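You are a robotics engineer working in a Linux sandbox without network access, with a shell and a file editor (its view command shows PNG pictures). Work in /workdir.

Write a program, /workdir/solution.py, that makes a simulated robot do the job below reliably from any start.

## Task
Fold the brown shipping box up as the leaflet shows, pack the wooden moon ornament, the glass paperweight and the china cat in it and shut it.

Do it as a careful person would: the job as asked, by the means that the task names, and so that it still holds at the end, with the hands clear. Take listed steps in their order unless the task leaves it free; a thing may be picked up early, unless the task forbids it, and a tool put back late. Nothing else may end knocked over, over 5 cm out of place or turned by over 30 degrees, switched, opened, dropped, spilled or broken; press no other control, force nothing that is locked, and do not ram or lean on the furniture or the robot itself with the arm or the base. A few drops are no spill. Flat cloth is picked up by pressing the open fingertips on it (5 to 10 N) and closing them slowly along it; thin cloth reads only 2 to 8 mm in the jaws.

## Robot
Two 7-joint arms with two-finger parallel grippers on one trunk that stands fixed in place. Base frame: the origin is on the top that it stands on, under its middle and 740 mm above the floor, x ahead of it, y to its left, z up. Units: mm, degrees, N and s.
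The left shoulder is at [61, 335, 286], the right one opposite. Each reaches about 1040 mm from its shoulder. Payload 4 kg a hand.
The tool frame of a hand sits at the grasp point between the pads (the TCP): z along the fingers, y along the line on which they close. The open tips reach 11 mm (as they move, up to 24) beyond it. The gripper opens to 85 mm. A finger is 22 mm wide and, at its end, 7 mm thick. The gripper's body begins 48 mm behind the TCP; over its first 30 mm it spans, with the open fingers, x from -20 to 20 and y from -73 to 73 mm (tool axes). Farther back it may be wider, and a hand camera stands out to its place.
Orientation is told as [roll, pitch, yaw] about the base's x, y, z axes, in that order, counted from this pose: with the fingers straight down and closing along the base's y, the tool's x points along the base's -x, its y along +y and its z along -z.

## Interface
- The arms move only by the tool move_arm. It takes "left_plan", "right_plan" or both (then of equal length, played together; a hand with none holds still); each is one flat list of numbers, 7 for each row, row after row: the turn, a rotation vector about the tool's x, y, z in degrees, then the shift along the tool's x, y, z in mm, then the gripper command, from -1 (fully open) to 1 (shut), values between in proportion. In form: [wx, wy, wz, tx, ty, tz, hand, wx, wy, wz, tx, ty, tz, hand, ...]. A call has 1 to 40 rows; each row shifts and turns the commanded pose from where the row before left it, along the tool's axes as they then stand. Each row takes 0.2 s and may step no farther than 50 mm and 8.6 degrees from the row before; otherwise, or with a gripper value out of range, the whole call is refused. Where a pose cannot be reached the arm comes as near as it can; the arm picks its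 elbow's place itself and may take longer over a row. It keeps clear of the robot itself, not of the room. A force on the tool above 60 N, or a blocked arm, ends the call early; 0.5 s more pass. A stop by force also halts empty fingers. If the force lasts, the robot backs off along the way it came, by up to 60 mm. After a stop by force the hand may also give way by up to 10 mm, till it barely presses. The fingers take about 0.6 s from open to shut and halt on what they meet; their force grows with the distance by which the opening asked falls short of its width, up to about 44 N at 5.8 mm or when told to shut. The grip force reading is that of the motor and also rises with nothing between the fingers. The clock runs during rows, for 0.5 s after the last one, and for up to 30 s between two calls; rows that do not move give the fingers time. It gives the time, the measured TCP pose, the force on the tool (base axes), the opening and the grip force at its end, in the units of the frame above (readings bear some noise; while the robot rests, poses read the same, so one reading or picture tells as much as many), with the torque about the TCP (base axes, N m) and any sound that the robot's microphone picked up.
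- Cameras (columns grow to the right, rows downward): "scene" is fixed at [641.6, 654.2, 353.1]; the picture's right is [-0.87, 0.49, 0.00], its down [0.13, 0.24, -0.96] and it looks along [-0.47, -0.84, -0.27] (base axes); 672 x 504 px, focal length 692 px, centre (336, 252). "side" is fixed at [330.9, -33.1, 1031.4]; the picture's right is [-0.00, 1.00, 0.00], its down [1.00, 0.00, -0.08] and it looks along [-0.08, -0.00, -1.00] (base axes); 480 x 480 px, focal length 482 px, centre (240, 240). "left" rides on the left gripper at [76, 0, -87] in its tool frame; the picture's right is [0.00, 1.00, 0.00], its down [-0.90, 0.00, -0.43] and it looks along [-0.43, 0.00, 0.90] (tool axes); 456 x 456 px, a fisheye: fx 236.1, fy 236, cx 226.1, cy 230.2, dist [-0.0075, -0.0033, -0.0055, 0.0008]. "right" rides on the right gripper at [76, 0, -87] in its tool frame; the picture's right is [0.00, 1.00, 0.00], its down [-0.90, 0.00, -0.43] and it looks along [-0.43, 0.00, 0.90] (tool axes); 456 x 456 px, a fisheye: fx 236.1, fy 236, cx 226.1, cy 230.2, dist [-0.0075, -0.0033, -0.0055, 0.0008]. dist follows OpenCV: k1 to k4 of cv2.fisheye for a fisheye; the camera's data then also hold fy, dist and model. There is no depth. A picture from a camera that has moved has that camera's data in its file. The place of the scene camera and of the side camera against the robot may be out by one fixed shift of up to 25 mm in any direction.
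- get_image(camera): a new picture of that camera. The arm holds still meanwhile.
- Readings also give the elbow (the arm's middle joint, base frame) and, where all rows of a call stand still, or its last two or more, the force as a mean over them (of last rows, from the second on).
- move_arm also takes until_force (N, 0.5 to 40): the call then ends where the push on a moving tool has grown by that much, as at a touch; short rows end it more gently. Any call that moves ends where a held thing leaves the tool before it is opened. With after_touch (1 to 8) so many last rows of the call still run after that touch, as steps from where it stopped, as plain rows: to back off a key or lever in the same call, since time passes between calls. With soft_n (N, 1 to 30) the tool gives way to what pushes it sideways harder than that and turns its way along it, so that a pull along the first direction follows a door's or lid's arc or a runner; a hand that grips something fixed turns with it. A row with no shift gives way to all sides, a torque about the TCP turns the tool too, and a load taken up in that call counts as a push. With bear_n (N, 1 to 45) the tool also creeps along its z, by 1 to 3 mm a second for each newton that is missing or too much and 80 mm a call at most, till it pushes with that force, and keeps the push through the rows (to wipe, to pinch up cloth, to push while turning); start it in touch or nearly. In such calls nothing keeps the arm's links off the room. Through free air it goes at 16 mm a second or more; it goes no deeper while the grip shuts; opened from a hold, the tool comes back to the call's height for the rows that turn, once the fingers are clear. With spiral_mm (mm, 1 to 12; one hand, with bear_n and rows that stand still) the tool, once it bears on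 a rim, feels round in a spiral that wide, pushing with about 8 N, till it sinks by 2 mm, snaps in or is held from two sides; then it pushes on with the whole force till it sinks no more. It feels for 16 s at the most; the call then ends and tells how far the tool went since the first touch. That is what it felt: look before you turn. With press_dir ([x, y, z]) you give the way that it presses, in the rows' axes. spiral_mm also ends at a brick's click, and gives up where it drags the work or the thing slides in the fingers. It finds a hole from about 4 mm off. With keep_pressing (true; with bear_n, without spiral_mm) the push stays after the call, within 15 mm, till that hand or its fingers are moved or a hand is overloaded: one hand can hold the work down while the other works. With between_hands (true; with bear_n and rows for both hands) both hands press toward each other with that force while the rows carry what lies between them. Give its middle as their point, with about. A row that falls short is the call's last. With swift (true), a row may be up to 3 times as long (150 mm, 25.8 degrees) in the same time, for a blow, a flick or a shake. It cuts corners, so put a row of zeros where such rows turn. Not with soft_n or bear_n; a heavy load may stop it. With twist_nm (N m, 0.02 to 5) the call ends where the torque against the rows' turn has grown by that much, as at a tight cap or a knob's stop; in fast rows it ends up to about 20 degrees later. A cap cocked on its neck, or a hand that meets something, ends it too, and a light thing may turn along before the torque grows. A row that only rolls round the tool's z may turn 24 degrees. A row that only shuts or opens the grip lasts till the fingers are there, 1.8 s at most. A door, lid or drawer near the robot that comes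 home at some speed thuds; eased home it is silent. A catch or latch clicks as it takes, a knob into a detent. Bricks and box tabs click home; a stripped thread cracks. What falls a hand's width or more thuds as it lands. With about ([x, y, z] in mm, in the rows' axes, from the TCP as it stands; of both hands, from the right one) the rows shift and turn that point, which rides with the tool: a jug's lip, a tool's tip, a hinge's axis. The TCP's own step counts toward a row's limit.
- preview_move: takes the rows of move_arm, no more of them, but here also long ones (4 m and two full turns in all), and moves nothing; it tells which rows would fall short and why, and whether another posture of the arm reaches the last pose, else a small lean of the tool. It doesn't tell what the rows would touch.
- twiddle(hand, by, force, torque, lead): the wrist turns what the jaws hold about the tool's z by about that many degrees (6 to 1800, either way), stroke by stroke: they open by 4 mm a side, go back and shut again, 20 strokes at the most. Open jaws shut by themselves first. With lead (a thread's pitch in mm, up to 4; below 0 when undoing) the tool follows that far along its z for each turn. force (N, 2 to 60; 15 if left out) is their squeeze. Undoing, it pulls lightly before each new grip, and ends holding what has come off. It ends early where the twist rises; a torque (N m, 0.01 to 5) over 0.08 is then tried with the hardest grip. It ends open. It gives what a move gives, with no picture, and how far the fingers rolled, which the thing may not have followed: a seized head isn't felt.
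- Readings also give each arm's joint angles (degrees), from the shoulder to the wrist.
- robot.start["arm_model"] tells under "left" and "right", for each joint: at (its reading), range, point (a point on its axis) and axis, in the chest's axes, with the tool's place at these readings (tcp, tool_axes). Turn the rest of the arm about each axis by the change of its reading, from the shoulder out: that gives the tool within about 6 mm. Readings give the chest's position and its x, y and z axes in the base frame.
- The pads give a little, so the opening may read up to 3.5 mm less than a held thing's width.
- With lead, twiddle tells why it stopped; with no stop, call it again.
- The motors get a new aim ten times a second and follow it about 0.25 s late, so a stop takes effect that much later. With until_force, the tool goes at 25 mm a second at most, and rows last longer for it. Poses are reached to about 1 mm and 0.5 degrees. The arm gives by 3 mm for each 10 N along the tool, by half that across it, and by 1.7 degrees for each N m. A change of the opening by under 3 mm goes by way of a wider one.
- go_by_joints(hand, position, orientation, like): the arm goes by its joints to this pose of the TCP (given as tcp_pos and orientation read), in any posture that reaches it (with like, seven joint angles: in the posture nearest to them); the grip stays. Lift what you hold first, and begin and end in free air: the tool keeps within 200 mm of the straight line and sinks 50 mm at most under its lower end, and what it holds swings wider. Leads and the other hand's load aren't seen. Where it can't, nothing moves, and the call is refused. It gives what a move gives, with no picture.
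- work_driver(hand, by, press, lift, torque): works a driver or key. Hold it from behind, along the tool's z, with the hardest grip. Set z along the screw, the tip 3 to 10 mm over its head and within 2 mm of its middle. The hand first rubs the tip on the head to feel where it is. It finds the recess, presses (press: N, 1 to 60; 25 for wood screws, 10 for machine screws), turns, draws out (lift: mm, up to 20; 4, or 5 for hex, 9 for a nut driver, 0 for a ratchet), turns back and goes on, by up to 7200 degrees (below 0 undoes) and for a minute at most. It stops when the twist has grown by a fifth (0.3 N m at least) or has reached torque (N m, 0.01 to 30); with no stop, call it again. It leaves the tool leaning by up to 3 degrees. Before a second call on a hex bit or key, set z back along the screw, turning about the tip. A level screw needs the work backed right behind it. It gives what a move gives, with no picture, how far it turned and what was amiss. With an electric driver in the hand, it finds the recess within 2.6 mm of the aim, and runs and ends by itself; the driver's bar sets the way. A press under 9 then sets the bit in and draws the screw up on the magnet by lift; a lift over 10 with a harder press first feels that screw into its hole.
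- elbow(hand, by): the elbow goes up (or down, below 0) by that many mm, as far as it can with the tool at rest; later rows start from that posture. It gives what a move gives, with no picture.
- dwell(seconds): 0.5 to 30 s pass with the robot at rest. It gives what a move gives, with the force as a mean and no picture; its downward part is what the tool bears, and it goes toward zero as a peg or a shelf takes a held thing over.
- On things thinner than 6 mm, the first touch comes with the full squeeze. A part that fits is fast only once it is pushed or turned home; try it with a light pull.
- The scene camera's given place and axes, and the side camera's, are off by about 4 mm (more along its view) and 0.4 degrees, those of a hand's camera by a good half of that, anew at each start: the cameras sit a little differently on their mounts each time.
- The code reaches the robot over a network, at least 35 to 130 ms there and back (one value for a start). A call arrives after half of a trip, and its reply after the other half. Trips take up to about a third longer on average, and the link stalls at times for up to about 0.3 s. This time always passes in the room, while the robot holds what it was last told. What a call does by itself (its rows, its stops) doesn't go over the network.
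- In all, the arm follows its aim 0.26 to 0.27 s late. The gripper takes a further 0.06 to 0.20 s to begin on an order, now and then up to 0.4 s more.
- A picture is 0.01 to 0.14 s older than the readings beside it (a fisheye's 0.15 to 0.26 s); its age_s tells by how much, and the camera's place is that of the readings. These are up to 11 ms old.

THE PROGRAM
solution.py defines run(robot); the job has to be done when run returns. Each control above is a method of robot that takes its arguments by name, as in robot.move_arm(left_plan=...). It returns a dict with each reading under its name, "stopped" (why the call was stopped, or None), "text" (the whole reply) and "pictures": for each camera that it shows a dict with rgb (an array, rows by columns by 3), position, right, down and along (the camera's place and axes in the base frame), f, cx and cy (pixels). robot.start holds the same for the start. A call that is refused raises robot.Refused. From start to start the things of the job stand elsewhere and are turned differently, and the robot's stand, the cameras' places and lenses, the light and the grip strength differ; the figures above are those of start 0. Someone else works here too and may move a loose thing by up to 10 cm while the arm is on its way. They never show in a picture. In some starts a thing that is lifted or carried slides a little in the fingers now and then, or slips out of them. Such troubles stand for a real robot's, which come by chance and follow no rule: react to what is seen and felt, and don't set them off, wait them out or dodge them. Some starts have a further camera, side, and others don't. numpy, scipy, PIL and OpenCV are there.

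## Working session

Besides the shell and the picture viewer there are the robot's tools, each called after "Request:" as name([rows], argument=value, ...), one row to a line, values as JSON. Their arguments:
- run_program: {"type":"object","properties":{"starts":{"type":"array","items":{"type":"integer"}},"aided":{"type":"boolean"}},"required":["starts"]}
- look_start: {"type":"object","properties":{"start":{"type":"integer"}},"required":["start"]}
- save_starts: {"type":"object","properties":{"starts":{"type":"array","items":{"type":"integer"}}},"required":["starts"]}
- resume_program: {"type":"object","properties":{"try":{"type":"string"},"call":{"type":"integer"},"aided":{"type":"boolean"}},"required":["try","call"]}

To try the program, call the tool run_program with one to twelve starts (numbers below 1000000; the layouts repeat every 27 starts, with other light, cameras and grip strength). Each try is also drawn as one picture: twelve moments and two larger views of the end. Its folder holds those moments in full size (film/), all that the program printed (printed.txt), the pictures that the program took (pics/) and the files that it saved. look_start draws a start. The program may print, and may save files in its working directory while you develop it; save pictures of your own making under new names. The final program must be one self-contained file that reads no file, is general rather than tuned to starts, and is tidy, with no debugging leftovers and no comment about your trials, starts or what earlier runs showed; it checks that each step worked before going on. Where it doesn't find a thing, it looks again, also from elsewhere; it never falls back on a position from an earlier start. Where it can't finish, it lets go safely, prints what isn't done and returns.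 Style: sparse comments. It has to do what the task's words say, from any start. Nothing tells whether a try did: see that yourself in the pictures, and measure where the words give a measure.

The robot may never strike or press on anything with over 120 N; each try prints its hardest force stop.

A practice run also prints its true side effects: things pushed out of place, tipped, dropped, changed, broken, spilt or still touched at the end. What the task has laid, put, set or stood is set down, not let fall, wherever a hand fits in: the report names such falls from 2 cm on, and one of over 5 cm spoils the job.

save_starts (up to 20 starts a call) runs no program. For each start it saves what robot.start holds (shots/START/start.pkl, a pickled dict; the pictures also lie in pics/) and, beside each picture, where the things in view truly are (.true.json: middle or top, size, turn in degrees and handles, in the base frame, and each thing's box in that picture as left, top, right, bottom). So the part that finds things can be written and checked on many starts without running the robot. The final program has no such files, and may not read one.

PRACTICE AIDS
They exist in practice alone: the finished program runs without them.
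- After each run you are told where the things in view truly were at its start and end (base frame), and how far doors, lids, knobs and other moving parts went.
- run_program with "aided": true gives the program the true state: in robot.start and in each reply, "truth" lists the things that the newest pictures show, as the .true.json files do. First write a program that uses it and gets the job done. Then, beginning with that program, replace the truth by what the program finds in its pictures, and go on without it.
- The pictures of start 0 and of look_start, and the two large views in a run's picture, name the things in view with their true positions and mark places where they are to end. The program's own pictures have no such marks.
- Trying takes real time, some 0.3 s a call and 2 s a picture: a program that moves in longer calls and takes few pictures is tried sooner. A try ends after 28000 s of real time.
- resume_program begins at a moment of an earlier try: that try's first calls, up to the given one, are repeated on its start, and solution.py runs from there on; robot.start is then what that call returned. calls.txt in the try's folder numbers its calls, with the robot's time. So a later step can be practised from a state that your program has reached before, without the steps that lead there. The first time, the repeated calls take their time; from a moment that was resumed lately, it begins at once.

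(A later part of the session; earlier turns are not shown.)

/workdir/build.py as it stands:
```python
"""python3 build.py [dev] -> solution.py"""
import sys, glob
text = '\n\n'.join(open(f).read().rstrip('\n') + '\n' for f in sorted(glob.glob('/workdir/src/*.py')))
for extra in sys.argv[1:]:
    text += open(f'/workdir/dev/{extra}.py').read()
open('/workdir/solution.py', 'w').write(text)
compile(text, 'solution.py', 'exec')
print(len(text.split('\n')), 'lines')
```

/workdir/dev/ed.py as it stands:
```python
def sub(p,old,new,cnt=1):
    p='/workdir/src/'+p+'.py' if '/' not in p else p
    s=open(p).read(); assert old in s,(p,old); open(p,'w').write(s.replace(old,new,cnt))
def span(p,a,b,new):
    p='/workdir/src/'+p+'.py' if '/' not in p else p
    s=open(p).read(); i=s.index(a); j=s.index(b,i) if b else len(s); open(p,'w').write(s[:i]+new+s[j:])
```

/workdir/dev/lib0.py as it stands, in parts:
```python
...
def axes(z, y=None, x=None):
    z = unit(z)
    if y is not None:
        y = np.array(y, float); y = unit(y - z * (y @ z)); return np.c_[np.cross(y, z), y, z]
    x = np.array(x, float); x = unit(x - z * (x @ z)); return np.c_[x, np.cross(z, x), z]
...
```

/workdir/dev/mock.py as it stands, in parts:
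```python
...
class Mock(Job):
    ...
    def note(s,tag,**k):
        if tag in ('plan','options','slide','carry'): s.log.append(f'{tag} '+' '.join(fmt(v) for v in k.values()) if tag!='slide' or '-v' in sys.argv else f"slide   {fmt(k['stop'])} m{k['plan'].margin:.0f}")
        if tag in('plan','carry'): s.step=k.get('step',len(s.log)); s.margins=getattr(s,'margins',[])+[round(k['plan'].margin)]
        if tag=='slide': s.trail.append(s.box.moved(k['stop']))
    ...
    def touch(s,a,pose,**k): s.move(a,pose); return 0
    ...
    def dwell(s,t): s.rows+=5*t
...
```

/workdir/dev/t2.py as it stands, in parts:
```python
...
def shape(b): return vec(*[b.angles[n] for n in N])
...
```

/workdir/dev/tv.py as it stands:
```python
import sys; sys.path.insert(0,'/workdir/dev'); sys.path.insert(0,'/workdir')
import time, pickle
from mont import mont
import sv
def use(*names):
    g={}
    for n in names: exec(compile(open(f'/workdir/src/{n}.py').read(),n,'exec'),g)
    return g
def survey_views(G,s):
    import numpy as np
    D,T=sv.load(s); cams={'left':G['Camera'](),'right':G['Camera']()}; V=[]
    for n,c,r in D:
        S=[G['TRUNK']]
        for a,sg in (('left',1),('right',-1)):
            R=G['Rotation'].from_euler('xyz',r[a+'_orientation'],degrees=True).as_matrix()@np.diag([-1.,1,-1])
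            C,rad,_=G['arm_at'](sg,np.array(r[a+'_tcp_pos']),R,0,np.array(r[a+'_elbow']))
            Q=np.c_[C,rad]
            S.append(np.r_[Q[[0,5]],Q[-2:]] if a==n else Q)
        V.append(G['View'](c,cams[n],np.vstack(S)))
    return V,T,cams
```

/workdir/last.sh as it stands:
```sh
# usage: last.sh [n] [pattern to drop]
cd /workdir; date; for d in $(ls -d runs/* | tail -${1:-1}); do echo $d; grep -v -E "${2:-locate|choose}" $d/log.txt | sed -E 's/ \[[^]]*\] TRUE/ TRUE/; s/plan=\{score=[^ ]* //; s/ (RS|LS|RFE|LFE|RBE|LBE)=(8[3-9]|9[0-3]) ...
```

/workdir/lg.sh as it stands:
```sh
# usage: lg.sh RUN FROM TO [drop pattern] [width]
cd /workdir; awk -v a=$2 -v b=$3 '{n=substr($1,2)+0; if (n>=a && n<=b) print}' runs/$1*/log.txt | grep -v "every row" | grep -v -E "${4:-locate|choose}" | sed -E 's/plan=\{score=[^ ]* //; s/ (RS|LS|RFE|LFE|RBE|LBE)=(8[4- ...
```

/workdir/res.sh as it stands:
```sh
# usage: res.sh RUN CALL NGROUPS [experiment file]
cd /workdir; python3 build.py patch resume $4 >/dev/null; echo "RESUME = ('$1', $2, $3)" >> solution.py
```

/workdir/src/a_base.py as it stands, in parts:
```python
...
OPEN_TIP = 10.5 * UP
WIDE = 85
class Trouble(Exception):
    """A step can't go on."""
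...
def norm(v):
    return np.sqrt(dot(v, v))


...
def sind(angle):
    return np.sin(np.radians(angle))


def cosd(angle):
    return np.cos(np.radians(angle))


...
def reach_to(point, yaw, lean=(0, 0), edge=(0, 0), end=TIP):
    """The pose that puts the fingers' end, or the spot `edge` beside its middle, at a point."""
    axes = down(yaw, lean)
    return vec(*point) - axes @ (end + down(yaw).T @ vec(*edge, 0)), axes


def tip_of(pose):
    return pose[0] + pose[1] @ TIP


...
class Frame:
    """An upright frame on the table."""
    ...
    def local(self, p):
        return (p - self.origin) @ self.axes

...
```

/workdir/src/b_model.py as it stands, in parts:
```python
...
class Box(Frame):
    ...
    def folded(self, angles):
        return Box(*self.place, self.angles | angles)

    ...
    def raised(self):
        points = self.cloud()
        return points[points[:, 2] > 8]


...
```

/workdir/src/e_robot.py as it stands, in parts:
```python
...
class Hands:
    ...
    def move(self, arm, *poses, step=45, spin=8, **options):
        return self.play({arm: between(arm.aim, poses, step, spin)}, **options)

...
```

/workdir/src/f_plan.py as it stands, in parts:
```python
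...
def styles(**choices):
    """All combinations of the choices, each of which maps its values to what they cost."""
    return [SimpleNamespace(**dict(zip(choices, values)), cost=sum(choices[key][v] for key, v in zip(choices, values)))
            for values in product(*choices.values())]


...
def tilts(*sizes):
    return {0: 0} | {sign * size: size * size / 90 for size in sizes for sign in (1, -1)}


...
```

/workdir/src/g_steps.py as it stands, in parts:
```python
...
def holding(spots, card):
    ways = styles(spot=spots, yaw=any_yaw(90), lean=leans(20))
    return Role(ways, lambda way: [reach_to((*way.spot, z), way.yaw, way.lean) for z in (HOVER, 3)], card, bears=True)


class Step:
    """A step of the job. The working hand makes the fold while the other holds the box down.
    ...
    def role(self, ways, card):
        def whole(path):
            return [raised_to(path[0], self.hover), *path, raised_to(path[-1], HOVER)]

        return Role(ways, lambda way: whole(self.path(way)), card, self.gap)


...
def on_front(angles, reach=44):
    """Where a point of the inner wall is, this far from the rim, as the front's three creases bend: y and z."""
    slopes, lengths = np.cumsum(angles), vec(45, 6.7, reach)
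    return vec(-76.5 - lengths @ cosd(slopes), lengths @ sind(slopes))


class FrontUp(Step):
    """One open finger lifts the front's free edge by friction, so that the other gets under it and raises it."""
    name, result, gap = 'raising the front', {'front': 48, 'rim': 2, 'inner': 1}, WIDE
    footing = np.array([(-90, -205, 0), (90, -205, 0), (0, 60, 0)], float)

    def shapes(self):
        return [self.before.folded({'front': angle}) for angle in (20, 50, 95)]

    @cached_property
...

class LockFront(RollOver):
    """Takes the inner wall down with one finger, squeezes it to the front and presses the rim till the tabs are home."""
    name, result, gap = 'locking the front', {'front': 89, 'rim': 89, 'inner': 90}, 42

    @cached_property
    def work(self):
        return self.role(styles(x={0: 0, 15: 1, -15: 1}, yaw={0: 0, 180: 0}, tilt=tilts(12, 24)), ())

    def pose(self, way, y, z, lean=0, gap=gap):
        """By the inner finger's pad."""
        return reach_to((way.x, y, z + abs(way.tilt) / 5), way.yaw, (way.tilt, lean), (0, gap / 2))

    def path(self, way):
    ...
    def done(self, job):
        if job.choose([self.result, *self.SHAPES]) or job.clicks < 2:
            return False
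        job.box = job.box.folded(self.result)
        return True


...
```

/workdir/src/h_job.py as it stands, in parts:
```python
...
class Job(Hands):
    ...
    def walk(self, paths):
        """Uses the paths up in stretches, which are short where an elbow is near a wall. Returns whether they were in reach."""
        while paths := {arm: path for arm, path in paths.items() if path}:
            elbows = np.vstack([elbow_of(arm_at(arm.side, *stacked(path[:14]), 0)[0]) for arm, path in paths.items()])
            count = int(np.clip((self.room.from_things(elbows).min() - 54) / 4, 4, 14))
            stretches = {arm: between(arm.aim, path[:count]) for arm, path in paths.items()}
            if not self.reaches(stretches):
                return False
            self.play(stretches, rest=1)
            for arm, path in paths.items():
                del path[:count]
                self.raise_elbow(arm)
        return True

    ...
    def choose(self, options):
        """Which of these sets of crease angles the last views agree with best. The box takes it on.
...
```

```bash
cd /workdir; for r in 73 77 58 59 62 60; do echo "== $r"; grep -E "raising the front|front edge|rolling the front" runs/073_start$r/log.txt | grep -v options | sed -E 's/plan=\{score=[^ ]* //; s/ (RS|LS|RFE|LFE|RBE|LBE)=[0-9]+//g' | cut -c1-170; done; cat dev/tb.py
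```

```text
== 73
#382 604s plan step=raising the front margin=17.5 side=1 work={hand=1 yaw=-90 lean=10} help={spot=(0,50) yaw=90 lean=(0,20)}} 
#400 629s front edge y=-168 force=5.1 push=5.9 ground=0.16 
#412 648s FAILED raising the front [341 158 97.2 FW=31 WT=2 IW=1] TRUE [340 156 97.0 FW=14 WT=67 IW=1]
#412 648s plan step=raising the front margin=20.0 side=-1 work={hand=-1 yaw=90 lean=10} help={spot=(45,20) yaw=0 lean=(14,-14)}} 
#444 688s DONE raising the front [341 158 97.5 FW=61 WT=2 IW=1] TRUE [340 156 97.0 FW=10 WT=75 IW=1]
#444 688s plan step=rolling the front over margin=15.6 side=1 work={x=0 yaw=-90 tilt=0} help={spot=(0,100) yaw=90 lean=(0,20)}} 
#474 734s DONE rolling the front over [341 159 97.3 FW=39 WT=44 IW=2] TRUE [340 157 97.0 FW=15 WT=75 IW=1]
== 77
#473 802s plan step=raising the front margin=15.7 side=-1 work={hand=1 yaw=-90 lean=0} help={spot=(0,50) yaw=180 lean=(20,0)}} 
#489 825s front edge y=-168 force=5.1 push=5.9 ground=0.31 
#501 844s DONE raising the front [181 -183 51.4 FW=82 WT=2 IW=1] TRUE [180 -183 51.0 FW=10 WT=74 IW=1]
#501 844s plan step=rolling the front over margin=11.3 side=-1 work={x=0 yaw=-90 tilt=24} help={spot=(0,58) yaw=180 lean=(0,20)}} 
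#527 883s DONE rolling the front over [181 -184 51.6 FW=14 WT=54 IW=24] TRUE [180 -185 51.0 FW=15 WT=74 IW=1]
== 58
#264 488s plan step=raising the front margin=20.0 side=1 work={hand=-1 yaw=90 lean=10} help={spot=(40,50) yaw=0 lean=(14,-14)}} 
#282 515s front edge y=-170 force=4.7 push=4.2 ground=0.06 
#294 535s DONE raising the front [213 -51 549.8 FW=61 WT=2 IW=1] TRUE [214 -52 -170.0 FW=10 WT=72 IW=1]
#294 535s plan step=rolling the front over margin=15.2 side=-1 work={x=-15 yaw=-90 tilt=-24} help={spot=(40,55) yaw=90 lean=(14,-14)}} 
#330 598s DONE rolling the front over [212 -54 549.6 FW=38 WT=43 IW=2] TRUE [214 -54 -170.0 FW=14 WT=72 IW=1]
== 59
#237 434s plan step=raising the front margin=20.0 side=1 work={hand=1 yaw=-90 lean=0} help={spot=(0,50) yaw=0 lean=(0,0)}} 
#253 459s front edge y=-170 force=5.0 push=4.0 ground=0.61 
#265 478s DONE raising the front [359 87 125.1 FW=44 WT=2 IW=1] TRUE [358 86 125.0 FW=41 WT=6 IW=1]
#265 478s plan step=rolling the front over margin=20.0 side=1 work={x=0 yaw=-90 tilt=-12} help={spot=(0,100) yaw=0 lean=(14,14)}} 
#290 518s DONE rolling the front over [357 87 125.0 FW=49 WT=53 IW=26] TRUE [358 86 125.0 FW=48 WT=47 IW=34]
== 62
#390 672s plan step=raising the front margin=18.6 side=1 work={hand=1 yaw=-90 lean=0} help={spot=(0,50) yaw=0 lean=(14,14)}} 
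#412 705s front edge y=-166 force=5.8 push=7.4 ground=0.21 
#424 724s DONE raising the front [205 -162 73.8 FW=40 WT=2 IW=1] TRUE [203 -163 74.0 FW=40 WT=1 IW=1]
#447 765s plan step=rolling the front over margin=20.0 side=-1 work={x=0 yaw=-90 tilt=12} help={spot=(0,100) yaw=180 lean=(0,20)}} 
#472 802s DONE rolling the front over [263 -202 58.0 FW=51 WT=54 IW=29] TRUE [262 -201 58.0 FW=49 WT=55 IW=28]
== 60
#246 456s plan step=raising the front margin=15.0 side=1 work={hand=-1 yaw=-90 lean=0} help={spot=(0,50) yaw=180 lean=(0,0)}} 
#264 481s front edge y=-170 force=4.6 push=4.3 ground=0.41 
#276 501s FAILED raising the front [260 258 169.4 FW=18 WT=2 IW=1] TRUE [260 258 170.0 FW=24 WT=64 IW=1]
#276 501s plan step=raising the front margin=15.2 side=1 work={hand=-1 yaw=90 lean=0} help={spot=(0,50) yaw=180 lean=(14,14)}} 
#301 539s DONE raising the front [257 260 170.2 FW=64 WT=2 IW=1] TRUE [260 260 170.0 FW=18 WT=76 IW=1]
#301 539s plan step=rolling the front over margin=19.7 side=1 work={x=0 yaw=-90 tilt=-12} help={spot=(0,100) yaw=180 lean=(14,14)}} 
#329 584s DONE rolling the front over [259 260 169.6 FW=24 WT=56 IW=24] TRUE [259 260 170.0 FW=24 WT=76 IW=1]
"""tb.py RUN x y yaw CALLS.. : tips and forces in the box's frame"""
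from tr import *
T=load(sys.argv[1]); B=Frame(*map(float,sys.argv[2:5]))
for k in range(int(sys.argv[5]),int(sys.argv[6])+1):
    if k in T:
        print(k,T[k][0][:5],*[f"| {B.local(tip_of((x.p,x.axes)))} F{B.axes.T@x.force} g{x.gap:.0f}" for x in T[k][1]])
```

```bash
cd /workdir; sh last.sh 6 "locate|choose|upright|ear |roll |tuck |shut |options|DONE|sight" 200 | sed -n '/start73/,/start77/p' | cut -c1-200 | head -50
```

```text
runs/073_start73
#28 43s survey box=[107 -168 167.5] front=625 things=([120 -601 58],[24 -690 0],[231 -551 160]) true=((119,-602,14),(28,-689,16),(231,-551,14)) TRUE [107 -170 167.0]
#41 81s slide place=(40,120,167) stop=(60,0,167) margin=8.8 side=-1 work={spot=(0,0) turn=180 lean=42} help={spot=0}} 
#55 98s slide place=(40,120,167) stop=(40,120,172) margin=8.9 side=-1 work={spot=(0,-50) turn=180 lean=30} help={spot=0}} 
#68 115s slide place=(40,120,167) stop=(40,120,176) margin=20.0 side=-1 work={spot=(0,-50) turn=180 lean=15} help={spot=0}} 
#81 129s slide place=(40,120,167) stop=(40,120,177) margin=20.0 side=-1 work={spot=(0,-50) turn=180 lean=15} help={spot=0}} 
#89 139s plan step=left side up margin=17.8 side=-1 work={along=0 yaw=0 tilt=0} help={spot=(26,-0) yaw=0 lean=(20,0)}} 
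#123 182s STOP stopped in row 3 (left hand): the force on the tool passed its limit at 60 N (the readings are from after the stop); the commanded pose is now the measured
#123 182s PRINT While left side up: stopped in row 3 (left hand): the force on the tool passed its limit at 60 N (the readings are from after the stop); the commanded pos
#128 187s FAILED left side up TRUE [36 112 178.0]
#128 187s plan step=left side up margin=18.4 side=-1 work={along=35 yaw=0 tilt=0} help={spot=(26,-0) yaw=0 lean=(20,0)}} 
#142 204s edge beyond=-4.5 give=15.3 ground=0.08 force=20.2 
#177 267s slide place=(305,140,120) stop=(240,120,140) margin=18.9 side=-1 work={spot=(-98,0) turn=180 lean=0} help={spot=0}} 
#185 282s plan step=right side up margin=20.0 side=-1 work={along=35 yaw=0 tilt=12} help={spot=(-60,-45) yaw=180 lean=(0,0)}} 
#204 306s edge beyond=-12.6 give=15.7 ground=0.91 force=19.7 
#214 326s FAILED right side up TRUE [246 112 142.0 RS=14 LFE=-25 LBE=-25]
#214 326s plan step=right side up margin=19.9 side=-1 work={along=35 yaw=180 tilt=12} help={spot=(-60,-45) yaw=180 lean=(0,0)}} 
#232 354s STOP stopped in row 3 (left hand): the force on the tool passed its limit at 60 N (the readings are from after the stop); the commanded pose is now the measured
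#232 354s PRINT While right side up: stopped in row 3 (left hand): the force on the tool passed its limit at 60 N (the readings are from after the stop); the commanded po
#237 359s FAILED right side up TRUE [252 107 144.0 RS=14 LFE=-25 LBE=-25]
#237 359s plan step=right side up margin=20.0 side=-1 work={along=0 yaw=180 tilt=12} help={spot=(-60,-45) yaw=180 lean=(-0,-20)}} 
#253 381s edge beyond=-8.7 give=15.5 ground=0.81 force=19.1 
#319 506s slide place=(340,150,102) stop=(340,150,102) margin=20.0 side=-1 work={spot=(103,0) turn=180 lean=0} help={spot=4}} 
#382 604s plan step=raising the front margin=17.5 side=1 work={hand=1 yaw=-90 lean=10} help={spot=(0,50) yaw=90 lean=(0,20)}} 
#400 629s front edge y=-168 force=5.1 push=5.9 ground=0.16 
#412 648s FAILED raising the front TRUE [340 156 97.0 FW=14 WT=67 IW=1]
#412 648s plan step=raising the front margin=20.0 side=-1 work={hand=-1 yaw=90 lean=10} help={spot=(45,20) yaw=0 lean=(14,-14)}} 
#444 688s plan step=rolling the front over margin=15.6 side=1 work={x=0 yaw=-90 tilt=0} help={spot=(0,100) yaw=90 lean=(0,20)}} 
#474 734s plan step=locking the front margin=20.0 side=1 work={x=0 yaw=180 tilt=12} help={spot=(0,58) yaw=90 lean=(0,20)}} 
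#476 743s STOP stopped in row 13 (left hand): the arm was blocked (upper arm on something outside); the commanded pose is now the measured one
#476 743s PRINT Looking again, as stopped in row 13 (left hand): the arm was blocked (upper arm on something outside); the commanded pose is now the measured one.
#483 749s plan step=locking the front margin=20.0 side=1 work={x=15 yaw=180 tilt=12} help={spot=(0,58) yaw=0 lean=(-20,0)}} 
#510 794s PRINT While locking the front: the hand felt nothing where it should have.
#515 799s FAILED locking the front TRUE [339 161 98.0 RS=82 LS=82 FW=13 WT=92 IW=7]
#515 799s plan step=locking the front margin=20.0 side=1 work={x=0 yaw=0 tilt=12} help={spot=(0,58) yaw=0 lean=(-20,0)}} 
#544 849s PRINT While locking the front: the hand felt nothing where it should have.
#549 853s FAILED locking the front TRUE [341 162 98.0 RS=82 LS=82 FW=10 WT=93 IW=9]
#549 853s plan step=locking the front margin=20.0 side=1 work={x=15 yaw=0 tilt=12} help={spot=(0,58) yaw=0 lean=(-20,0)}} 
#575 895s PRINT While locking the front: the hand felt nothing where it should have.
#580 899s FAILED locking the front TRUE [342 164 98.0 RS=81 LS=82 FW=10 WT=93 IW=9]
#580 899s plan step=locking the front margin=16.9 side=1 work={x=-15 yaw=0 tilt=12} help={spot=(0,58) yaw=0 lean=(0,20)}} 
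#606 943s PRINT While locking the front: the hand felt nothing where it should have.
#611 947s FAILED locking the front TRUE [343 166 98.0 RS=81 LS=82 FW=10 WT=94 IW=10]
#611 947s plan step=locking the front margin=19.4 side=1 work={x=15 yaw=0 tilt=12} help={spot=(0,58) yaw=0 lean=(0,20)}} 
#637 989s PRINT While locking the front: the hand felt nothing where it should have.
#642 994s FAILED locking the front TRUE [344 168 97.0 RS=81 LS=82 FW=10 WT=94 IW=10]
#642 994s PRINT Stopped, as repeated tries failed. Not done: locking the front, right wing, creasing the left wing, creasing the flap, lifting the lid, raising the back, 
#651 1010s END TRUE [344 168 97.0 RS=81 LS=82 FW=10 WT=94 IW=10] cpu 208
runs/073_start77
```

```bash
cd /workdir/dev; sh ../lg.sh 073_start73 41 130 "choose|options" 150; python3 tb.py 073_start73 40 120 177 112 126; python3 tr.py 073_start73 115 122 123; python3 tb.py 073_start73 246 112 142 186 234;  python3 tr.py 073_start73 231 232 474 475 476 477
```

```text
#41 81s slide place=(40,120,167) stop=(60,0,167) margin=8.8 side=-1 work={spot=(0,0) turn=180 lean=42} help={spot=0}} 
#49 94s locate box=[66 -55 172.2] share=1.00 TRUE [67 -57 172.0]
#54 98s locate box=[66 -55 172.2] share=1.00 TRUE [67 -57 172.0]
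#55 98s slide place=(40,120,167) stop=(40,120,172) margin=8.9 side=-1 work={spot=(0,-50) turn=180 lean=30} help={spot=0}} 
#63 112s locate box=[46 70 176.4] share=1.00 TRUE [47 68 176.0]
#67 115s locate box=[46 69 176.4] share=0.99 TRUE [47 68 176.0]
#68 115s slide place=(40,120,167) stop=(40,120,176) margin=20.0 side=-1 work={spot=(0,-50) turn=180 lean=15} help={spot=0}} 
#76 126s locate box=[42 103 177.3] share=0.99 TRUE [42 101 177.0]
#80 129s locate box=[41 103 177.3] share=0.99 TRUE [42 101 177.0]
#81 129s slide place=(40,120,167) stop=(40,120,177) margin=20.0 side=-1 work={spot=(0,-50) turn=180 lean=15} help={spot=0}} 
#89 139s locate box=[40 114 177.5] share=1.0 TRUE [40 112 178.0]
#89 139s plan step=left side up margin=17.8 side=-1 work={along=0 yaw=0 tilt=0} help={spot=(26,-0) yaw=0 lean=(20,0)}} 
#113 170s locate box=[41 114 177.3] share=0.92 TRUE [40 112 178.0]
#119 176s locate box=[41 114 177.2] share=0.88 TRUE [40 112 178.0]
#123 182s STOP stopped in row 3 (left hand): the force on the tool passed its limit at 60 N (the readings are from after the stop); the commanded pose
#123 182s PRINT While left side up: stopped in row 3 (left hand): the force on the tool passed its limit at 60 N (the readings are from after the stop
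#128 187s locate box=[36 114 177.4] share=0.92 TRUE [36 112 178.0]
#128 187s locate box=[36 114 177.4 LS=4] share=0.97 TRUE [36 112 178.0]
#128 187s FAILED left side up [36 114 177.4 LS=4] TRUE [36 112 178.0]
#128 187s plan step=left side up margin=18.4 side=-1 work={along=35 yaw=0 tilt=0} help={spot=(26,-0) yaw=0 lean=(20,0)}} 
115 move_ | [23.  7. 15.] F[1. 1. 1.] g0 | [-165.    5.  111.] F[ 0. -0.  0.] g0
116 move_ | [23.  5.  7.] F[ 1. -0.  0.] g0 | [-165.    5.  111.] F[0. 0. 1.] g0
117 move_ | [23.  5.  6.] F[ 1. -0. 42.] g0 | [-165.    5.  111.] F[0. 1. 0.] g0
120 move_ | [23.  5.  6.] F[ 1.  0. 42.] g0 | [-165.    6.   11.] F[1. 0. 0.] g0
121 move_ | [23.  5.  6.] F[ 0. -0. 42.] g0 | [-166.    7.    1.] F[-0.  0.  0.] g0
122 move_ | [23.  5.  6.] F[ 1. -0. 43.] g0 | [-156.    5.    2.] F[-16.  -0.   4.] g0
123 move_ | [23.  4.  7.] F[ 1. -0.  3.] g0 | [-154.    5.    1.] F[ 1. -0.  1.] g0
124 move_ | [23.  4.  7.] F[ 0. -0.  4.] g0 | [-154.    5.  108.] F[-0.  1.  0.] g0
125 move_ | [22.  4. 45.] F[-0.  1.  0.] g0 | [-154.    5.  108.] F[0. 0. 0.] g0
126 move_ | [ 23.   4. 111.] F[-1. -1. -0.] g0 | [-154.    5.  108.] F[-0.  0.  0.] g0
115 move_arm real: up2-wrist 124 up3-wrist 127 up3-w255 130 | top: up2-wrist 119
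    [  8. 115.  37.] yaw 177 [-20.   1.] F [-1. -1.  1.] q [131.  33.   5. 141.  39.  22.  19.] elbow [-83. 155. 640.] off [-7.  6. -0.]
    [202. 106. 135.] yaw -2 [-6.  0.] F [-0.  0.  0.] q [ 76.  31.   1. 100.   7.  48. -83.] elbow [ 118. -122.  647.] off [ 5.  0. -1.]
122 move_arm real: b110-b150 118 up3-wrist 120 b110-b110 122 | top: up3-wrist 115
    [  8. 116.  28.] yaw 177 [-20.   1.] F [-0.  0. 43.] q [132.  34.   7. 142.  41.  20.  16.] elbow [-96. 150. 638.] off [-11.  10.   5.]
    [192. 107.  25.] yaw -3 [-7.  0.] F [16. -1.  4.] q [ 80.  42.   4. 106.   8.  32. -88.] elbow [112. -50. 599.] off [-7.  4.  1.]
123 move_arm real: b110-b150 117 up3-wrist 118 b110-b110 121 | top: up3-wrist 115
    [  8. 117.  29.] yaw 177 [-20.   1.] F [-1.  0.  3.] q [132.  34.   6. 142.  41.  20.  16.] elbow [-94. 149. 632.] off [-10.   8.  -1.]
    [191. 107.  25.] yaw -4 [-7.  0.] F [-1.  0.  1.] q [ 81.  42.   4. 106.   8.  31. -88.] elbow [109. -50. 600.] off [-9.  4.  1.]
187 move_ | [ -44. -146.  330.] F[-0. -0.  0.] g0 | [178.  27. 109.] F[-1. -0. -1.] g0
188 go_by | [ -44. -146.  330.] F[ 0.  0. -1.] g0 | [176.  27. 111.] F[-0. -0.  1.] g0
190 move_ | [-49. -45. 111.] F[-0. -0. -0.] g0 | [176.  27. 110.] F[-0. -1. -1.] g0
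194 move_ | [-50. -47.  15.] F[ 1. -1. -0.] g0 | [176.  27. 111.] F[1. 1. 1.] g0
195 move_ | [-51. -46.   3.] F[ 1. -0.  1.] g0 | [176.  27. 111.] F[-1.  1.  0.] g0
196 move_ | [-51. -46.   3.] F[ 8. -1. 41.] g0 | [176.  27. 111.] F[0. 0. 0.] g0
199 move_ | [-51. -46.   3.] F[ 8. -0. 43.] g0 | [175.  27.  11.] F[0. 1. 0.] g0
200 move_ | [-51. -46.   3.] F[ 8. -1. 44.] g0 | [176.  27.   2.] F[ 0. -0.  1.] g0
201 move_ | [-54. -46.   3.] F[ 4. -1. 43.] g0 | [163.  28.   2.] F[12.  3.  2.] g0
202 move_ | [-57. -47.   3.] F[-0. -2. 41.] g0 | [159.  29.   2.] F[16.  4.  2.] g0
203 move_ | [-60. -47.   3.] F[-3. -4. 42.] g0 | [156.  31.   2.] F[18.  5.  2.] g0
204 move_ | [-60. -47.   3.] F[-4. -3. 41.] g0 | [155.  31.   3.] F[19.  4.  2.] g0
205 move_ | [-61. -47.   2.] F[-6. -3. 41.] g0 | [133.  28.  29.] F[-1. -0. -0.] g0
206 move_ | [-61. -47.   2.] F[-5. -4. 41.] g0 | [107.  27.  29.] F[ 0. -0. -1.] g0
207 move_ | [-61. -47.   2.] F[-5. -5. 41.] g0 | [60. 30. 20.] F[-0. -0. -0.] g0
208 dwell | [-61. -47.   2.] F[-5. -3. 41.] g0 | [60. 30. 20.] F[-0. -0.  0.] g0
209 move_ | [-61. -47.   2.] F[-5. -2. 41.] g0 | [129.  27.  38.] F[ 0. -0.  1.] g0
210 move_ | [-61. -47.   2.] F[-4. -2. 41.] g0 | [128.  27. 108.] F[ 1. -0. -0.] g0
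211 move_ | [-51. -46.  25.] F[-0. -0. -1.] g0 | [128.  27. 108.] F[-0.  1. -1.] g0
212 move_ | [-52. -45. 111.] F[ 0. -0.  0.] g0 | [128.  27. 108.] F[0. 1. 0.] g0
216 move_ | [-60. -47. 111.] F[ 1. -0.  1.] g0 | [109.  95. 108.] F[ 0. -0.  0.] g0
217 go_by | [-60. -47. 111.] F[1. 0. 0.] g0 | [109.  95. 110.] F[-0.  0.  1.] g0
219 move_ | [-60. -47. 111.] F[-0.  0.  1.] g0 | [165.  33. 110.] F[-1.  0.  0.] g0
220 go_by | [-60. -47. 111.] F[-0.  0.  1.] g0 | [164.  34. 111.] F[-0.  0. -0.] g0
224 move_ | [-60. -47.  15.] F[0. 0. 1.] g0 | [164.  34. 110.] F[-0.  0.  0.] g0
225 move_ | [-60. -46.   3.] F[ 0.  0. -1.] g0 | [164.  34. 110.] F[1. 1. 0.] g0
226 move_ | [-60. -46.   3.] F[ 8. -1. 43.] g0 | [164.  34. 110.] F[-0.  0.  0.] g0
229 move_ | [-60. -46.   3.] F[ 7.  0. 43.] g0 | [165.  34.  10.] F[-0. -1. -0.] g0
230 move_ | [-60. -46.   3.] F[ 8. -0. 43.] g0 | [164.  34.   2.] F[ 0. -1.  1.] g0
231 move_ | [-62. -46.   2.] F[ 4.  0. 41.] g0 | [152.  36.   2.] F[11.  2.  1.] g0
232 move_ | [-64. -47.   3.] F[1. 0. 3.] g0 | [149.  37.   3.] F[-1. -0.  0.] g0
233 move_ | [-64. -47.   3.] F[1. 1. 2.] g0 | [149.  37. 109.] F[ 0. -0. -0.] g0
234 move_ | [-64. -47.  43.] F[-0.  0.  0.] g0 | [149.  37. 109.] F[-1. -0. -0.] g0
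231 move_arm real: knuckle-camera 90 b110-camera 93 up3-wrist 93 | top: knuckle-camera 90
    [323. 110.  26.] yaw -37 [-0.  0.] F [-3.  2. 41.] q [ 40.  34.   0. 126.  -1.  19.  -1.] elbow [246. 182. 636.] off [3. 5. 3.]
    [104. 172.  26.] yaw -37 [ -2. -14.] F [-10.   5.   1.] q [  86.   41.    1.  110.    1.   15. -124.] elbow [ 85. -52. 601.] off [ 3.  0. -1.]
232 move_arm real: knuckle-camera 89 b110-camera 93 b150-cam 93 | top: knuckle-camera 89
    [325. 110.  27.] yaw -37 [-0.  0.] F [-1.  0.  3.] q [ 40.  34.   0. 126.  -1.  19.  -1.] elbow [246. 182. 636.] off [2. 4. 3.]
    [105. 169.  26.] yaw -37 [ -2. -14.] F [ 1. -0.  0.] q [  85.   41.    0.  110.    1.   15. -123.] elbow [ 88. -56. 603.] off [ 5. -2.  0.]
476 move_arm real: up3-wrist 102 up3-w255 105 up2-wrist 111 | top: up2-wrist 72
    [489. 179. 146.] yaw -73 [ 9. 12.] F [1. 0. 0.] q [ -6.  37. -26.  92.   2.  59.  56.] elbow [308. 363. 624.] off [ 17.  76. -12.]
    [276. 151. 132.] yaw -173 [-20.  -2.] F [-0.  0.  1.] q [74. 36. -4. 96. 30. 46. 90.] elbow [132. -98. 628.] off [16. -6. -1.]
477 go_by_joints real: up2-wrist 76 up3-wrist 82 up3-w255 87 | top: up2-wrist 72
    [490. 179. 147.] yaw -73 [ 9. 12.] F [-0. -0.  0.] q [ 10.  34.  -0.  93. -15.  61.  71.] elbow [297. 295. 635.] off [6. 8. 0.]
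    [276. 151. 132.] yaw -173 [-20.  -2.] F [ 1. -0. -0.] q [74. 36. -4. 96. 30. 46. 90.] elbow [132. -98. 628.] off [16. -6. -1.]
```

```bash
cd /workdir; grep -n -A14 -B8 "held thing left" runs/073_start59/log.txt | grep -v "choose" | sed -E 's/ (RS|LS|RFE|LFE|RBE|LBE|FW|WT|IW|FL|RW|LW)=[0-9]+//g' | cut -c1-190 | head -40; for r in 59 62 60; do echo "== $r"; grep -E "lifting the lid|raising the back|FAILED|PRINT|STOP|short" runs/073_start$r/log.txt | grep -v options | sed -E 's/plan=\{score=[^ ]* //; s/ (RS|LS|RFE|LFE|RBE|LBE|FL|RW|LW)=[0-9]+//g' | cut -c1-170; done
```

```text
158-#493 854s locate box=[363 95 127.1 BW=42] share=0.97 TRUE [363 92 127.0 BW=42]
159-#493 854s sight name=wooden moon ornament share=0.95 place=[410 58 35] TRUE [409.0, 61.0, 17.0] 37.0 0
160-#493 854s DONE packing the wooden moon ornament [363 95 127.1 BW=42] TRUE [363 92 127.0 BW=42]
161-#493 854s options step=packing the glass paperweight least=0 now=0 best=() 
162-#493 854s carry plan={score=18.8 margin=20.0 side=-1 work={yaw=0 lean=0} help={spot=1}} yaw=135 
163-#507 884s sight name=glass paperweight share=0.95 place=[34 -689 4] TRUE [32.0, -686.0, 16.0] -61.0 0
164-#509 886s sight name=glass paperweight share=0.95 place=[34 -689 0] TRUE [32.0, -686.0, 16.0] -61.0 0
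165-#511 891s grasp gap=48.1 force=(-0,0,0) 
166:#514 895s STOP stopped in row 8 (right hand): the held thing left the tool; the commanded pose is now the measured one
167:#514 895s PRINT While packing the glass paperweight: stopped in row 8 (right hand): the held thing left the tool; the commanded pose is now the measured one.
168-#517 897s locate box=[363 95 127.3 BW=41] share=0.99 TRUE [363 92 127.0 BW=42]
169-#517 897s sight name=glass paperweight share=0.94 place=[15 -747 2] TRUE [13.0, -749.0, 16.0] -44.0 0
170-#517 897s FAILED packing the glass paperweight [363 95 127.3 BW=41] TRUE [363 92 127.0 BW=42]
171-#517 897s options step=packing the glass paperweight least=0 now=0 best=() 
172-#517 897s carry plan={score=14.6 margin=20.0 side=-1 work={yaw=0 lean=0} help={spot=1}} yaw=180 
173-#521 909s sight name=glass paperweight share=0.96 place=[15 -749 8] TRUE [13.0, -749.0, 16.0] -44.0 0
174-#523 911s sight name=glass paperweight share=0.97 place=[16 -749 8] TRUE [13.0, -749.0, 16.0] -44.0 0
175-#525 916s grasp gap=47.6 force=(-0,-0,0) 
176-#542 945s locate box=[365 93 127.2 BW=41] share=0.95 TRUE [363 92 127.0 BW=42]
177-#544 950s set z=0.20 gap=47.6 
178-#548 954s locate box=[365 93 127.1 BW=40] share=0.97 TRUE [363 92 127.0 BW=42]
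179-#548 954s sight name=glass paperweight share=0.75 place=[344 145 3] TRUE [344.0, 148.0, 19.0] -99.0 0
180-#548 954s DONE packing the glass paperweight [365 93 127.1 BW=40] TRUE [363 92 127.0 BW=42]
181-#548 954s options step=packing the china cat least=0 now=0 best=() 
== 59
#411 715s plan step=lifting the lid margin=20.0 side=-1 work={x=-35 yaw=0 tilt=0} help={spot=(35,-20) yaw=270 lean=(14,-14)}} 
#432 749s DONE lifting the lid [361 91 127.1 FW=90 WT=76 IW=93 BW=7] TRUE [362 90 127.0 FW=89 WT=86 IW=93 BW=8 LID=-1]
#432 749s plan step=raising the back margin=20.0 side=1 work={x=-35 yaw=90 tilt=14 lean=7} help={spot=(0,-20) yaw=270 lean=(-20,0)}} 
#457 794s DONE raising the back [364 91 127.0 FW=90 WT=75 IW=93 BW=42] TRUE [363 92 127.0 FW=89 WT=86 IW=93 BW=42]
#514 895s STOP stopped in row 8 (right hand): the held thing left the tool; the commanded pose is now the measured one
#514 895s PRINT While packing the glass paperweight: stopped in row 8 (right hand): the held thing left the tool; the commanded pose is now the measured one.
#517 897s FAILED packing the glass paperweight [363 95 127.3 FW=92 WT=75 IW=93 BW=41] TRUE [363 92 127.0 FW=89 WT=86 IW=93 BW=42]
#648 1130s PRINT The box is folded, packed and shut.
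== 62
#610 1017s plan step=lifting the lid margin=20.0 side=1 work={x=35 yaw=180 tilt=14} help={spot=(-35,-20) yaw=270 lean=(0,0)}} 
#633 1054s DONE lifting the lid [383 -246 71.3 FW=85 WT=68 IW=93 BW=15] TRUE [383 -246 71.0 FW=89 WT=87 IW=92 BW=7 LID=-1]
#633 1054s plan step=raising the back margin=20.0 side=1 work={x=35 yaw=90 tilt=0 lean=7} help={spot=(0,-20) yaw=270 lean=(0,0)}} 
#652 1090s DONE raising the back [386 -247 70.9 FW=89 WT=67 IW=93 BW=43] TRUE [386 -246 71.0 FW=89 WT=87 IW=92 BW=42]
#831 1413s PRINT The box is folded, packed and shut.
== 60
#68 134s FAILED folding the left side up [250 380 184.6] TRUE [250 379 -175.0]
#276 501s FAILED raising the front [260 258 169.4 FW=18 WT=2 IW=1] TRUE [260 258 170.0 FW=24 WT=64 IW=1]
#349 618s PRINT While locking the front: the inner wall jammed.
#354 623s FAILED locking the front [261 263 169.0 FW=41 WT=53 IW=21] TRUE [260 261 169.0 FW=33 WT=76 IW=1]
#472 810s plan step=lifting the lid margin=17.4 side=-1 work={x=-35 yaw=0 tilt=-14} help={spot=(-35,-20) yaw=270 lean=(-0,-20)}} 
#503 863s DONE lifting the lid [271 268 166.4 FW=90 WT=73 IW=92 BW=7] TRUE [271 266 167.0 FW=89 WT=95 IW=84 BW=8 LID=-1]
#503 863s plan step=raising the back margin=20.0 side=-1 work={x=0 yaw=-90 tilt=-14 lean=16} help={spot=(0,-20) yaw=270 lean=(-14,-14)}} 
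#520 895s DONE raising the back [272 269 166.4 FW=90 WT=73 IW=92 BW=42] TRUE [271 267 167.0 FW=89 WT=95 IW=84 BW=42]
#690 1188s PRINT The box is folded, packed and shut.
```

```bash
cd /workdir/dev; cat > e.py <<'E'
from ed import *
span('g_steps', "class FrontUp(Step):", "class LockFront(RollOver):", '''FRONTS = [dict(front=front, rim=rim, inner=inner) for front in (0, 12, 25, 38, 52)
          for rim, inner in ((1, 1), (20, 1), (42, 2), (45, 13), (55, 25), (58, 45), (75, 2), (75, 35), (95, 10))]


class FrontUp(Step):
    """One open finger lifts the front's free edge by friction, so that the other gets under it and raises it."""
    name, result, gap = 'raising the front', {'front': 44, 'rim': 2, 'inner': 1}, WIDE
    footing = np.array([(-90, -205, 0), (90, -205, 0), (0, 60, 0)], float)

    def shapes(self):
        return [self.before.folded({'front': angle}) for angle in (20, 50, 95)]

    @cached_property
    def work(self):
        return self.role(styles(hand={1: 0, -1: 0}, yaw={-90: 0, 90: .5}, lean={0: 0, 10: 4}), ())

    @cached_property
    def help(self):
        spots = {(0, 50): 0, (-40, 50): 1, (40, 50): 1, (0, 25): 0, (-45, 20): 1, (45, 20): 1}
        return holding(spots, np.vstack([shape.raised() for shape in self.shapes()]))

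    @staticmethod
    def pose(way, finger, y, z, roll=0, skew=0):
        k = way.hand
        pose = reach_to((0, 0, z), way.yaw, (-k * roll, way.lean), (finger * k * 45.5, 11), OPEN_TIP)
        return Frame(k * (43 + finger * 45.5), y, k * skew).pose(pose)

    def path(self, way):
        return [self.pose(way, 1, -183, 0), self.pose(way, -1, -140, 50), self.pose(way, -1, -76, 68)]

    def motion(self, job, arm, way):
        def stroke(*poses, spin=8):
            job.move(arm, *[job.box.pose(self.pose(way, *pose)) for pose in poses], spin=spin)

        def edge(angles, push, drop=0):
            return on_front(angles) + (push + 1.2, ground - drop)

        ground, y = job.touch(arm, job.box.pose(self.pose(way, 1, -183, 0, -1, 4))), -174
        stroke(*[(1, u, ground - .3, -1, 4) for u in (-180, -177, y)])
        while arm.force @ job.box.axes[:, 1] > -4 and y < -161:
            y += 2
            stroke((1, y, ground - .3, -1, 4))
        force = -arm.force @ job.box.axes[:, 1]
        push, drop = y + 171 + (9 - force) / 1.35, 91 * sind(8)
        job.note('front edge', y=y, force=force, push=push, ground=ground)
        if abs(ground) > 2.5 or force < 2.5:
            raise Trouble('the finger missed the edge')
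        stroke((1, *edge((0, 0, 0), push, 1), -1, 4), *[(1, *edge((t, t, t), push), -1, 4) for t in (2, 4, 6)])
        stroke((1, *edge((6, 6, 6), push), 8, 4), spin=5)
        stroke((1, *edge((6, 6, 6), push), 8, 0), (-1, *edge((6, 6, 6), push, drop), 8, -3), spin=2)
        # The edge sticks to the finger, so the push has to ease as it rises, or the rim buckles in place of the front.
        stroke((-1, *edge((10, 9, 8), push - 1, drop), 4, -3), (-1, *edge((15, 11, 10), push - 2.5, drop), 0, -2),
               *[(-1, *edge((t, 12, 10), push - eased, drop)) for t, eased in ((22, 4), (30, 5), (40, 6), (50, 6), (60, 6))])
        stroke((-1, -88, 74), (-1, -76, 68))
        job.dwell(3)
        stroke((-1, -100, 68), (-1, -135, 60), (-1, -165, 55), (-1, -180, 60))

    def done(self, job):
        job.choose(FRONTS)
        return job.box.angles['front'] + job.box.angles['rim'] / 2 > 20


class RollOver(Step):
    """Stands the front up and bends its rim and inner wall over the ears, so that their creases take a set."""
    name, result, press, hover = 'rolling the front over', {'front': 52, 'rim': 55, 'inner': 25}, 28, 120
    footing = np.array([(0, -195, 0), (0, 60, 0)], float)

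    def shapes(self):
        return [self.before, self.before.folded({'front': 92, 'rim': 30, 'inner': 5}), self.before.folded({'front': 90, 'rim': 90})]

    @cached_property
    def work(self):
        return self.role(styles(x={0: 0, 15: 1.5, -15: 1.5}, yaw={-90: 0, 90: .5}, tilt=tilts(12, 24)), ())

    @cached_property
    def help(self):
        spots = {(0, 58): 0, (-40, 55): 1, (40, 55): 1, (0, 100): 3}
        return holding(spots, np.vstack([shape.raised() for shape in self.shapes()]))

    @staticmethod
    def pose(way, y, z, lean=0):
        return reach_to((way.x, y, z), way.yaw, (way.tilt, lean))

    def path(self, way):
        return [self.pose(way, -186, 8), self.pose(way, -80, 84), self.pose(way, -30, 68),
                self.pose(way, -28, 35, 12), self.pose(way, -46, 15, 12)]

    def motion(self, job, arm, way):
        def stroke(*points, lean=12, step=6, **options):
            felt = job.move(arm, *[job.box.pose(self.pose(way, *point, lean)) for point in points], step=step, **options)
            job.note('roll', at=points[-1], force=job.box.axes.T @ arm.force)
            return felt

        stroke((-186, 8), lean=0, step=25)
        if not stroke((-110, 8), lean=0, until_force=2.5):
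            raise Trouble('the hand felt nothing of the front')
        radius = -88 - job.box.local(tip_of(arm.pose))[1]
        arc = [(-88 - radius * cosd(t), 8 + max(.9 * radius, 30) * sind(t)) for t in range(10, 91, 10)]
        stroke(*arc, (-87, 82), (-73, 84), (-59, 80), (-51, 75), (-44, 71), (-37, 69), (-30, 68), lean=0, step=20)
        # The edge now lies under the fingertip, which draws the front back off the ears.
        stroke((-31, 67), (-34, 63), (-36, 58), (-36, 50))
        for point in (-35, 42), (-35, 35), (-36, 28), (-39, 22), (-44, 18):
            stroke(point)
            if norm(arm.force) > 20:
                break
        job.dwell(2)
        stroke((-30, point[1] + 10), (-30, 55))

    def done(self, job):
        job.choose(FRONTS)
        return job.box.angles['front'] > 30 and job.box.angles['rim'] > 32


''')
sub('g_steps', "[self.result, *self.SHAPES]", "[self.result, *FRONTS]")
sub('g_steps', """'inner': 90}, 42
""", """'inner': 90}, 42
    footing = Step.footing
""")
sub('h_job', "np.clip((self.room.from_things(elbows).min() - 54) / 4, 4, 14)", "np.clip((self.room.from_things(elbows).min() - 65) / 8, 3, 14)")
E
python3 e.py; cat resume.py; cd ..; ls runs/073_start58/state* | tr '\n' ' '; grep -n "^2[56][0-9]" runs/073_start58/calls.txt | cut -c1-80 | head -20
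```

```text
# ---- resuming (development only) ----
import glob as _glob
def _restore(robot, name, call):
    folder = _glob.glob(f'/workdir/runs/{name}*')[0]
    state = _pickle.load(open(f'{folder}/state{call:03d}.pkl', 'rb')); saved = _pickle.load(open(f'{folder}/room.pkl', 'rb'))
    _pickle.dump(saved, open('room.pkl', 'wb'))
    _take(robot.start); _S.calls = call
    job = Job(robot); job.box = Box(*state['box'][0], state['box'][1]); job.clicks = state['clicks']
    job.room.things, job.room.front = saved['things'].astype(np.float32) * 2, saved['front']
    for s, a in job.arms.items():
        a.camera.mount, t = state['cams'][s]; a.camera.table, a.camera.card = t[:2], [*t, .125][2]; a.aim, a.opening, a.pressing = state['arms'][s]
    for o, (place, packed) in zip(job.ornaments, state['things']): o.place, o.packed = place and Frame(*place), packed
    job.update_room()
    groups = all_steps(job.ornaments)
    while not any(s.name == state['step'] for s in groups[0]): groups.pop(0)
    groups[0] = [s for s in groups[0] if s.name == state['step'] or not all(job.box.angles[n] > .6 * v for n, v in s.result.items() if v > 0)]
    return job, groups
def run(robot):
    job, groups = _restore(robot, *RESUME[:2])
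    try:
        if 'experiment' in globals(): experiment(job, groups)
        else: job.work_through(groups[:RESUME[2]])
    except Trouble as t: print('TROUBLE', t)
    except Exception: _log('CRASH', _tb.format_exc()); raise
    _log('END', _true(), 'cpu', round(_time.process_time()))
runs/073_start58/state045.pkl runs/073_start58/state086.pkl runs/073_start58/state112.pkl runs/073_start58/state135.pkl runs/073_start58/state167.pkl runs/073_start58/state191.pkl runs/073_start58/state264.pkl runs/073_start58/state294.pkl runs/073_start58/state330.pkl runs/073_start58/state368.pkl runs/073_start58/state400.pkl runs/073_start58/state430.pkl runs/073_start58/state460.pkl runs/073_start58/state491.pkl 250:250 461.6 s move_arm
251:251 466.6 s go_by_joints
252:252 466.7 s preview_move
253:253 470.1 s move_arm
254:254 470.2 s get_image
255:255 470.4 s get_image
256:256 471.2 s preview_move
257:257 472.5 s move_arm
258:258 474.9 s move_arm
259:259 476.8 s move_arm
260:260 484.8 s move_arm
261:261 486.5 s move_arm
262:262 488.3 s move_arm
263:263 488.4 s get_image
264:264 488.6 s get_image
265:265 492.8 s go_by_joints
266:266 493.0 s preview_move
267:267 496.3 s move_arm
268:268 498.0 s go_by_joints
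269:269 500.4 s go_by_joints
```

```bash
cd /workdir; python3 - <<'E'
import sys; sys.path.append('dev')
from ed import *
sub('/workdir/dev/resume.py', "job.room.things, job.room.front = saved['things'].astype(np.float32) * 2, saved['front']", "job.room.things, job.room.front, job.room.rear = saved['things'].astype(np.float32) * 2 - saved['off'], saved['front'], saved['rear']")
E
sh res.sh 073_start58 264 3
```

```text
(no output)
```

Request:
resume_program(try="073_start58", call=264, aided=true)

```text
start 58: the program ran to its end; ended at 678 s after 125 calls; force stops 0; side effects: none; picture: runs/074_start58/film.png
truly, at the start (base frame, mm): brown shipping box middle [154.0, 132.0, 2.0], turned -10.0 degrees; wooden moon ornament middle [91.0, 579.0, 14.0], turned 130.0 degrees; brown shipping box inside top [155.0, 133.0, 3.0], turned -10.0 degrees; glass paperweight middle [19.0, 476.0, 16.0], turned 49.0 degrees; china cat middle [206.0, 512.0, 14.0], turned -51.0 degrees; brown shipping box right front ear middle [257.0, 11.0, 2.0], turned to -0.0 degrees (shut 90.0, open 0.0); brown shipping box right side middle [274.0, 111.0, 2.0], turned to 0.0 degrees (shut 90.0, open 0.0); brown shipping box right back ear middle [290.0, 209.0, 2.0], turned to 0.0 degrees (shut 90.0, open 0.0); brown shipping box lid flap middle [201.0, 411.0, 2.0], turned to 0.0 degrees (shut 90.0, open 0.0); brown shipping box front wall middle [138.0, 34.0, 2.0], turned to -0.0 degrees (shut 90.0, open 0.0); brown shipping box wall top middle [133.0, 8.0, 2.0], turned to -0.0 degrees (shut 90.0, open 0.0); brown shipping box inner wall middle [129.0, -17.0, 2.0], turned to 0.0 degrees (shut 90.0, open 0.0); brown shipping box right lid wing middle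 [297.0, 307.0, 2.0], turned to 0.0 degrees (shut 90.0, open 0.0); small dome middle [215.0, 845.0, 26.0], turned 90.0 degrees; model tree middle [135.0, 770.0, 22.0], turned 90.0 degrees; brown shipping box back wall middle [171.0, 230.0, 2.0], turned to -0.0 degrees (shut 90.0, open 0.0)
truly, at the end (base frame, mm): brown shipping box middle [213.0, -52.0, 2.0], turned -170.0 degrees; wooden moon ornament middle [91.0, 579.0, 14.0], turned 130.0 degrees; brown shipping box inside top [213.0, -54.0, 3.0], turned -170.0 degrees; glass paperweight middle [19.0, 476.0, 16.0], turned 49.0 degrees; china cat middle [206.0, 512.0, 14.0], turned -51.0 degrees; brown shipping box wall top middle [200.0, 20.0, 47.0], turned to 84.5 degrees (shut 90.0, open 0.0); brown shipping box inner wall middle [201.0, 17.0, 25.0], turned to 94.5 degrees (shut 90.0, open 0.0); brown shipping box front wall middle [200.0, 24.0, 24.0], turned to 89.4 degrees (shut 90.0, open 0.0); brown shipping box left front ear middle [270.0, 32.0, 24.0], turned to 89.6 degrees (shut 90.0, open 0.0); brown shipping box left back ear middle [298.0, -113.0, 24.0], turned to 88.0 degrees (shut 90.0, open 0.0); brown shipping box right front ear middle [131.0, 8.0, 24.0], turned to 89.6 degrees (shut 90.0, open 0.0); brown shipping box right back ear middle [152.0, -136.0, 24.0], turned to 91.8 degrees (shut 90.0, open 0.0); brown shipping box back wall middle [229.0, -150.0, 2.0], turned to 0.2 degrees (shut 90.0, open 0.0); brown shipping box left side middle [310.0, -35.0, 24.0], turned to 89.2 degrees (shut 90.0, open 0.0); brown shipping box right side middle [115.0, -69.0, 24.0], turned to 89.9 degrees (shut 90.0, open 0.0); brown shipping box lid middle [245.0, -243.0, 2.0], turned to -0.2 degrees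 (shut 90.0, open 0.0)
truly, parts that move: brown shipping box right front ear turns from 90 (shut) to 0 (open) degrees: -0 at the start, -56.1 to 151.3 on the way, 89.6 at the end; brown shipping box right side turns from 90 (shut) to 0 (open) degrees: 0 at the start, 0 to 153.8 on the way, 89.9 at the end; brown shipping box right back ear turns from 90 (shut) to 0 (open) degrees: 0 at the start, -56 to 160.6 on the way, 91.8 at the end; brown shipping box lid flap turns from 90 (shut) to 0 (open) degrees: 0 at the start, 0 to 0.1 on the way, 0.1 at the end; brown shipping box front wall turns from 90 (shut) to 0 (open) degrees: -0 at the start, -0 to 91 on the way, 89.4 at the end; brown shipping box wall top turns from 90 (shut) to 0 (open) degrees: -0 at the start, -0 to 92.7 on the way, 84.5 at the end; brown shipping box inner wall turns from 90 (shut) to 0 (open) degrees: 0 at the start, 0 to 109.1 on the way, 94.5 at the end; brown shipping box right lid wing turns from 90 (shut) to 0 (open) degrees: 0 at the start, 0 to 0.1 on the way, 0.1 at the end
While rolling the front over: the hand felt nothing of the front.
```

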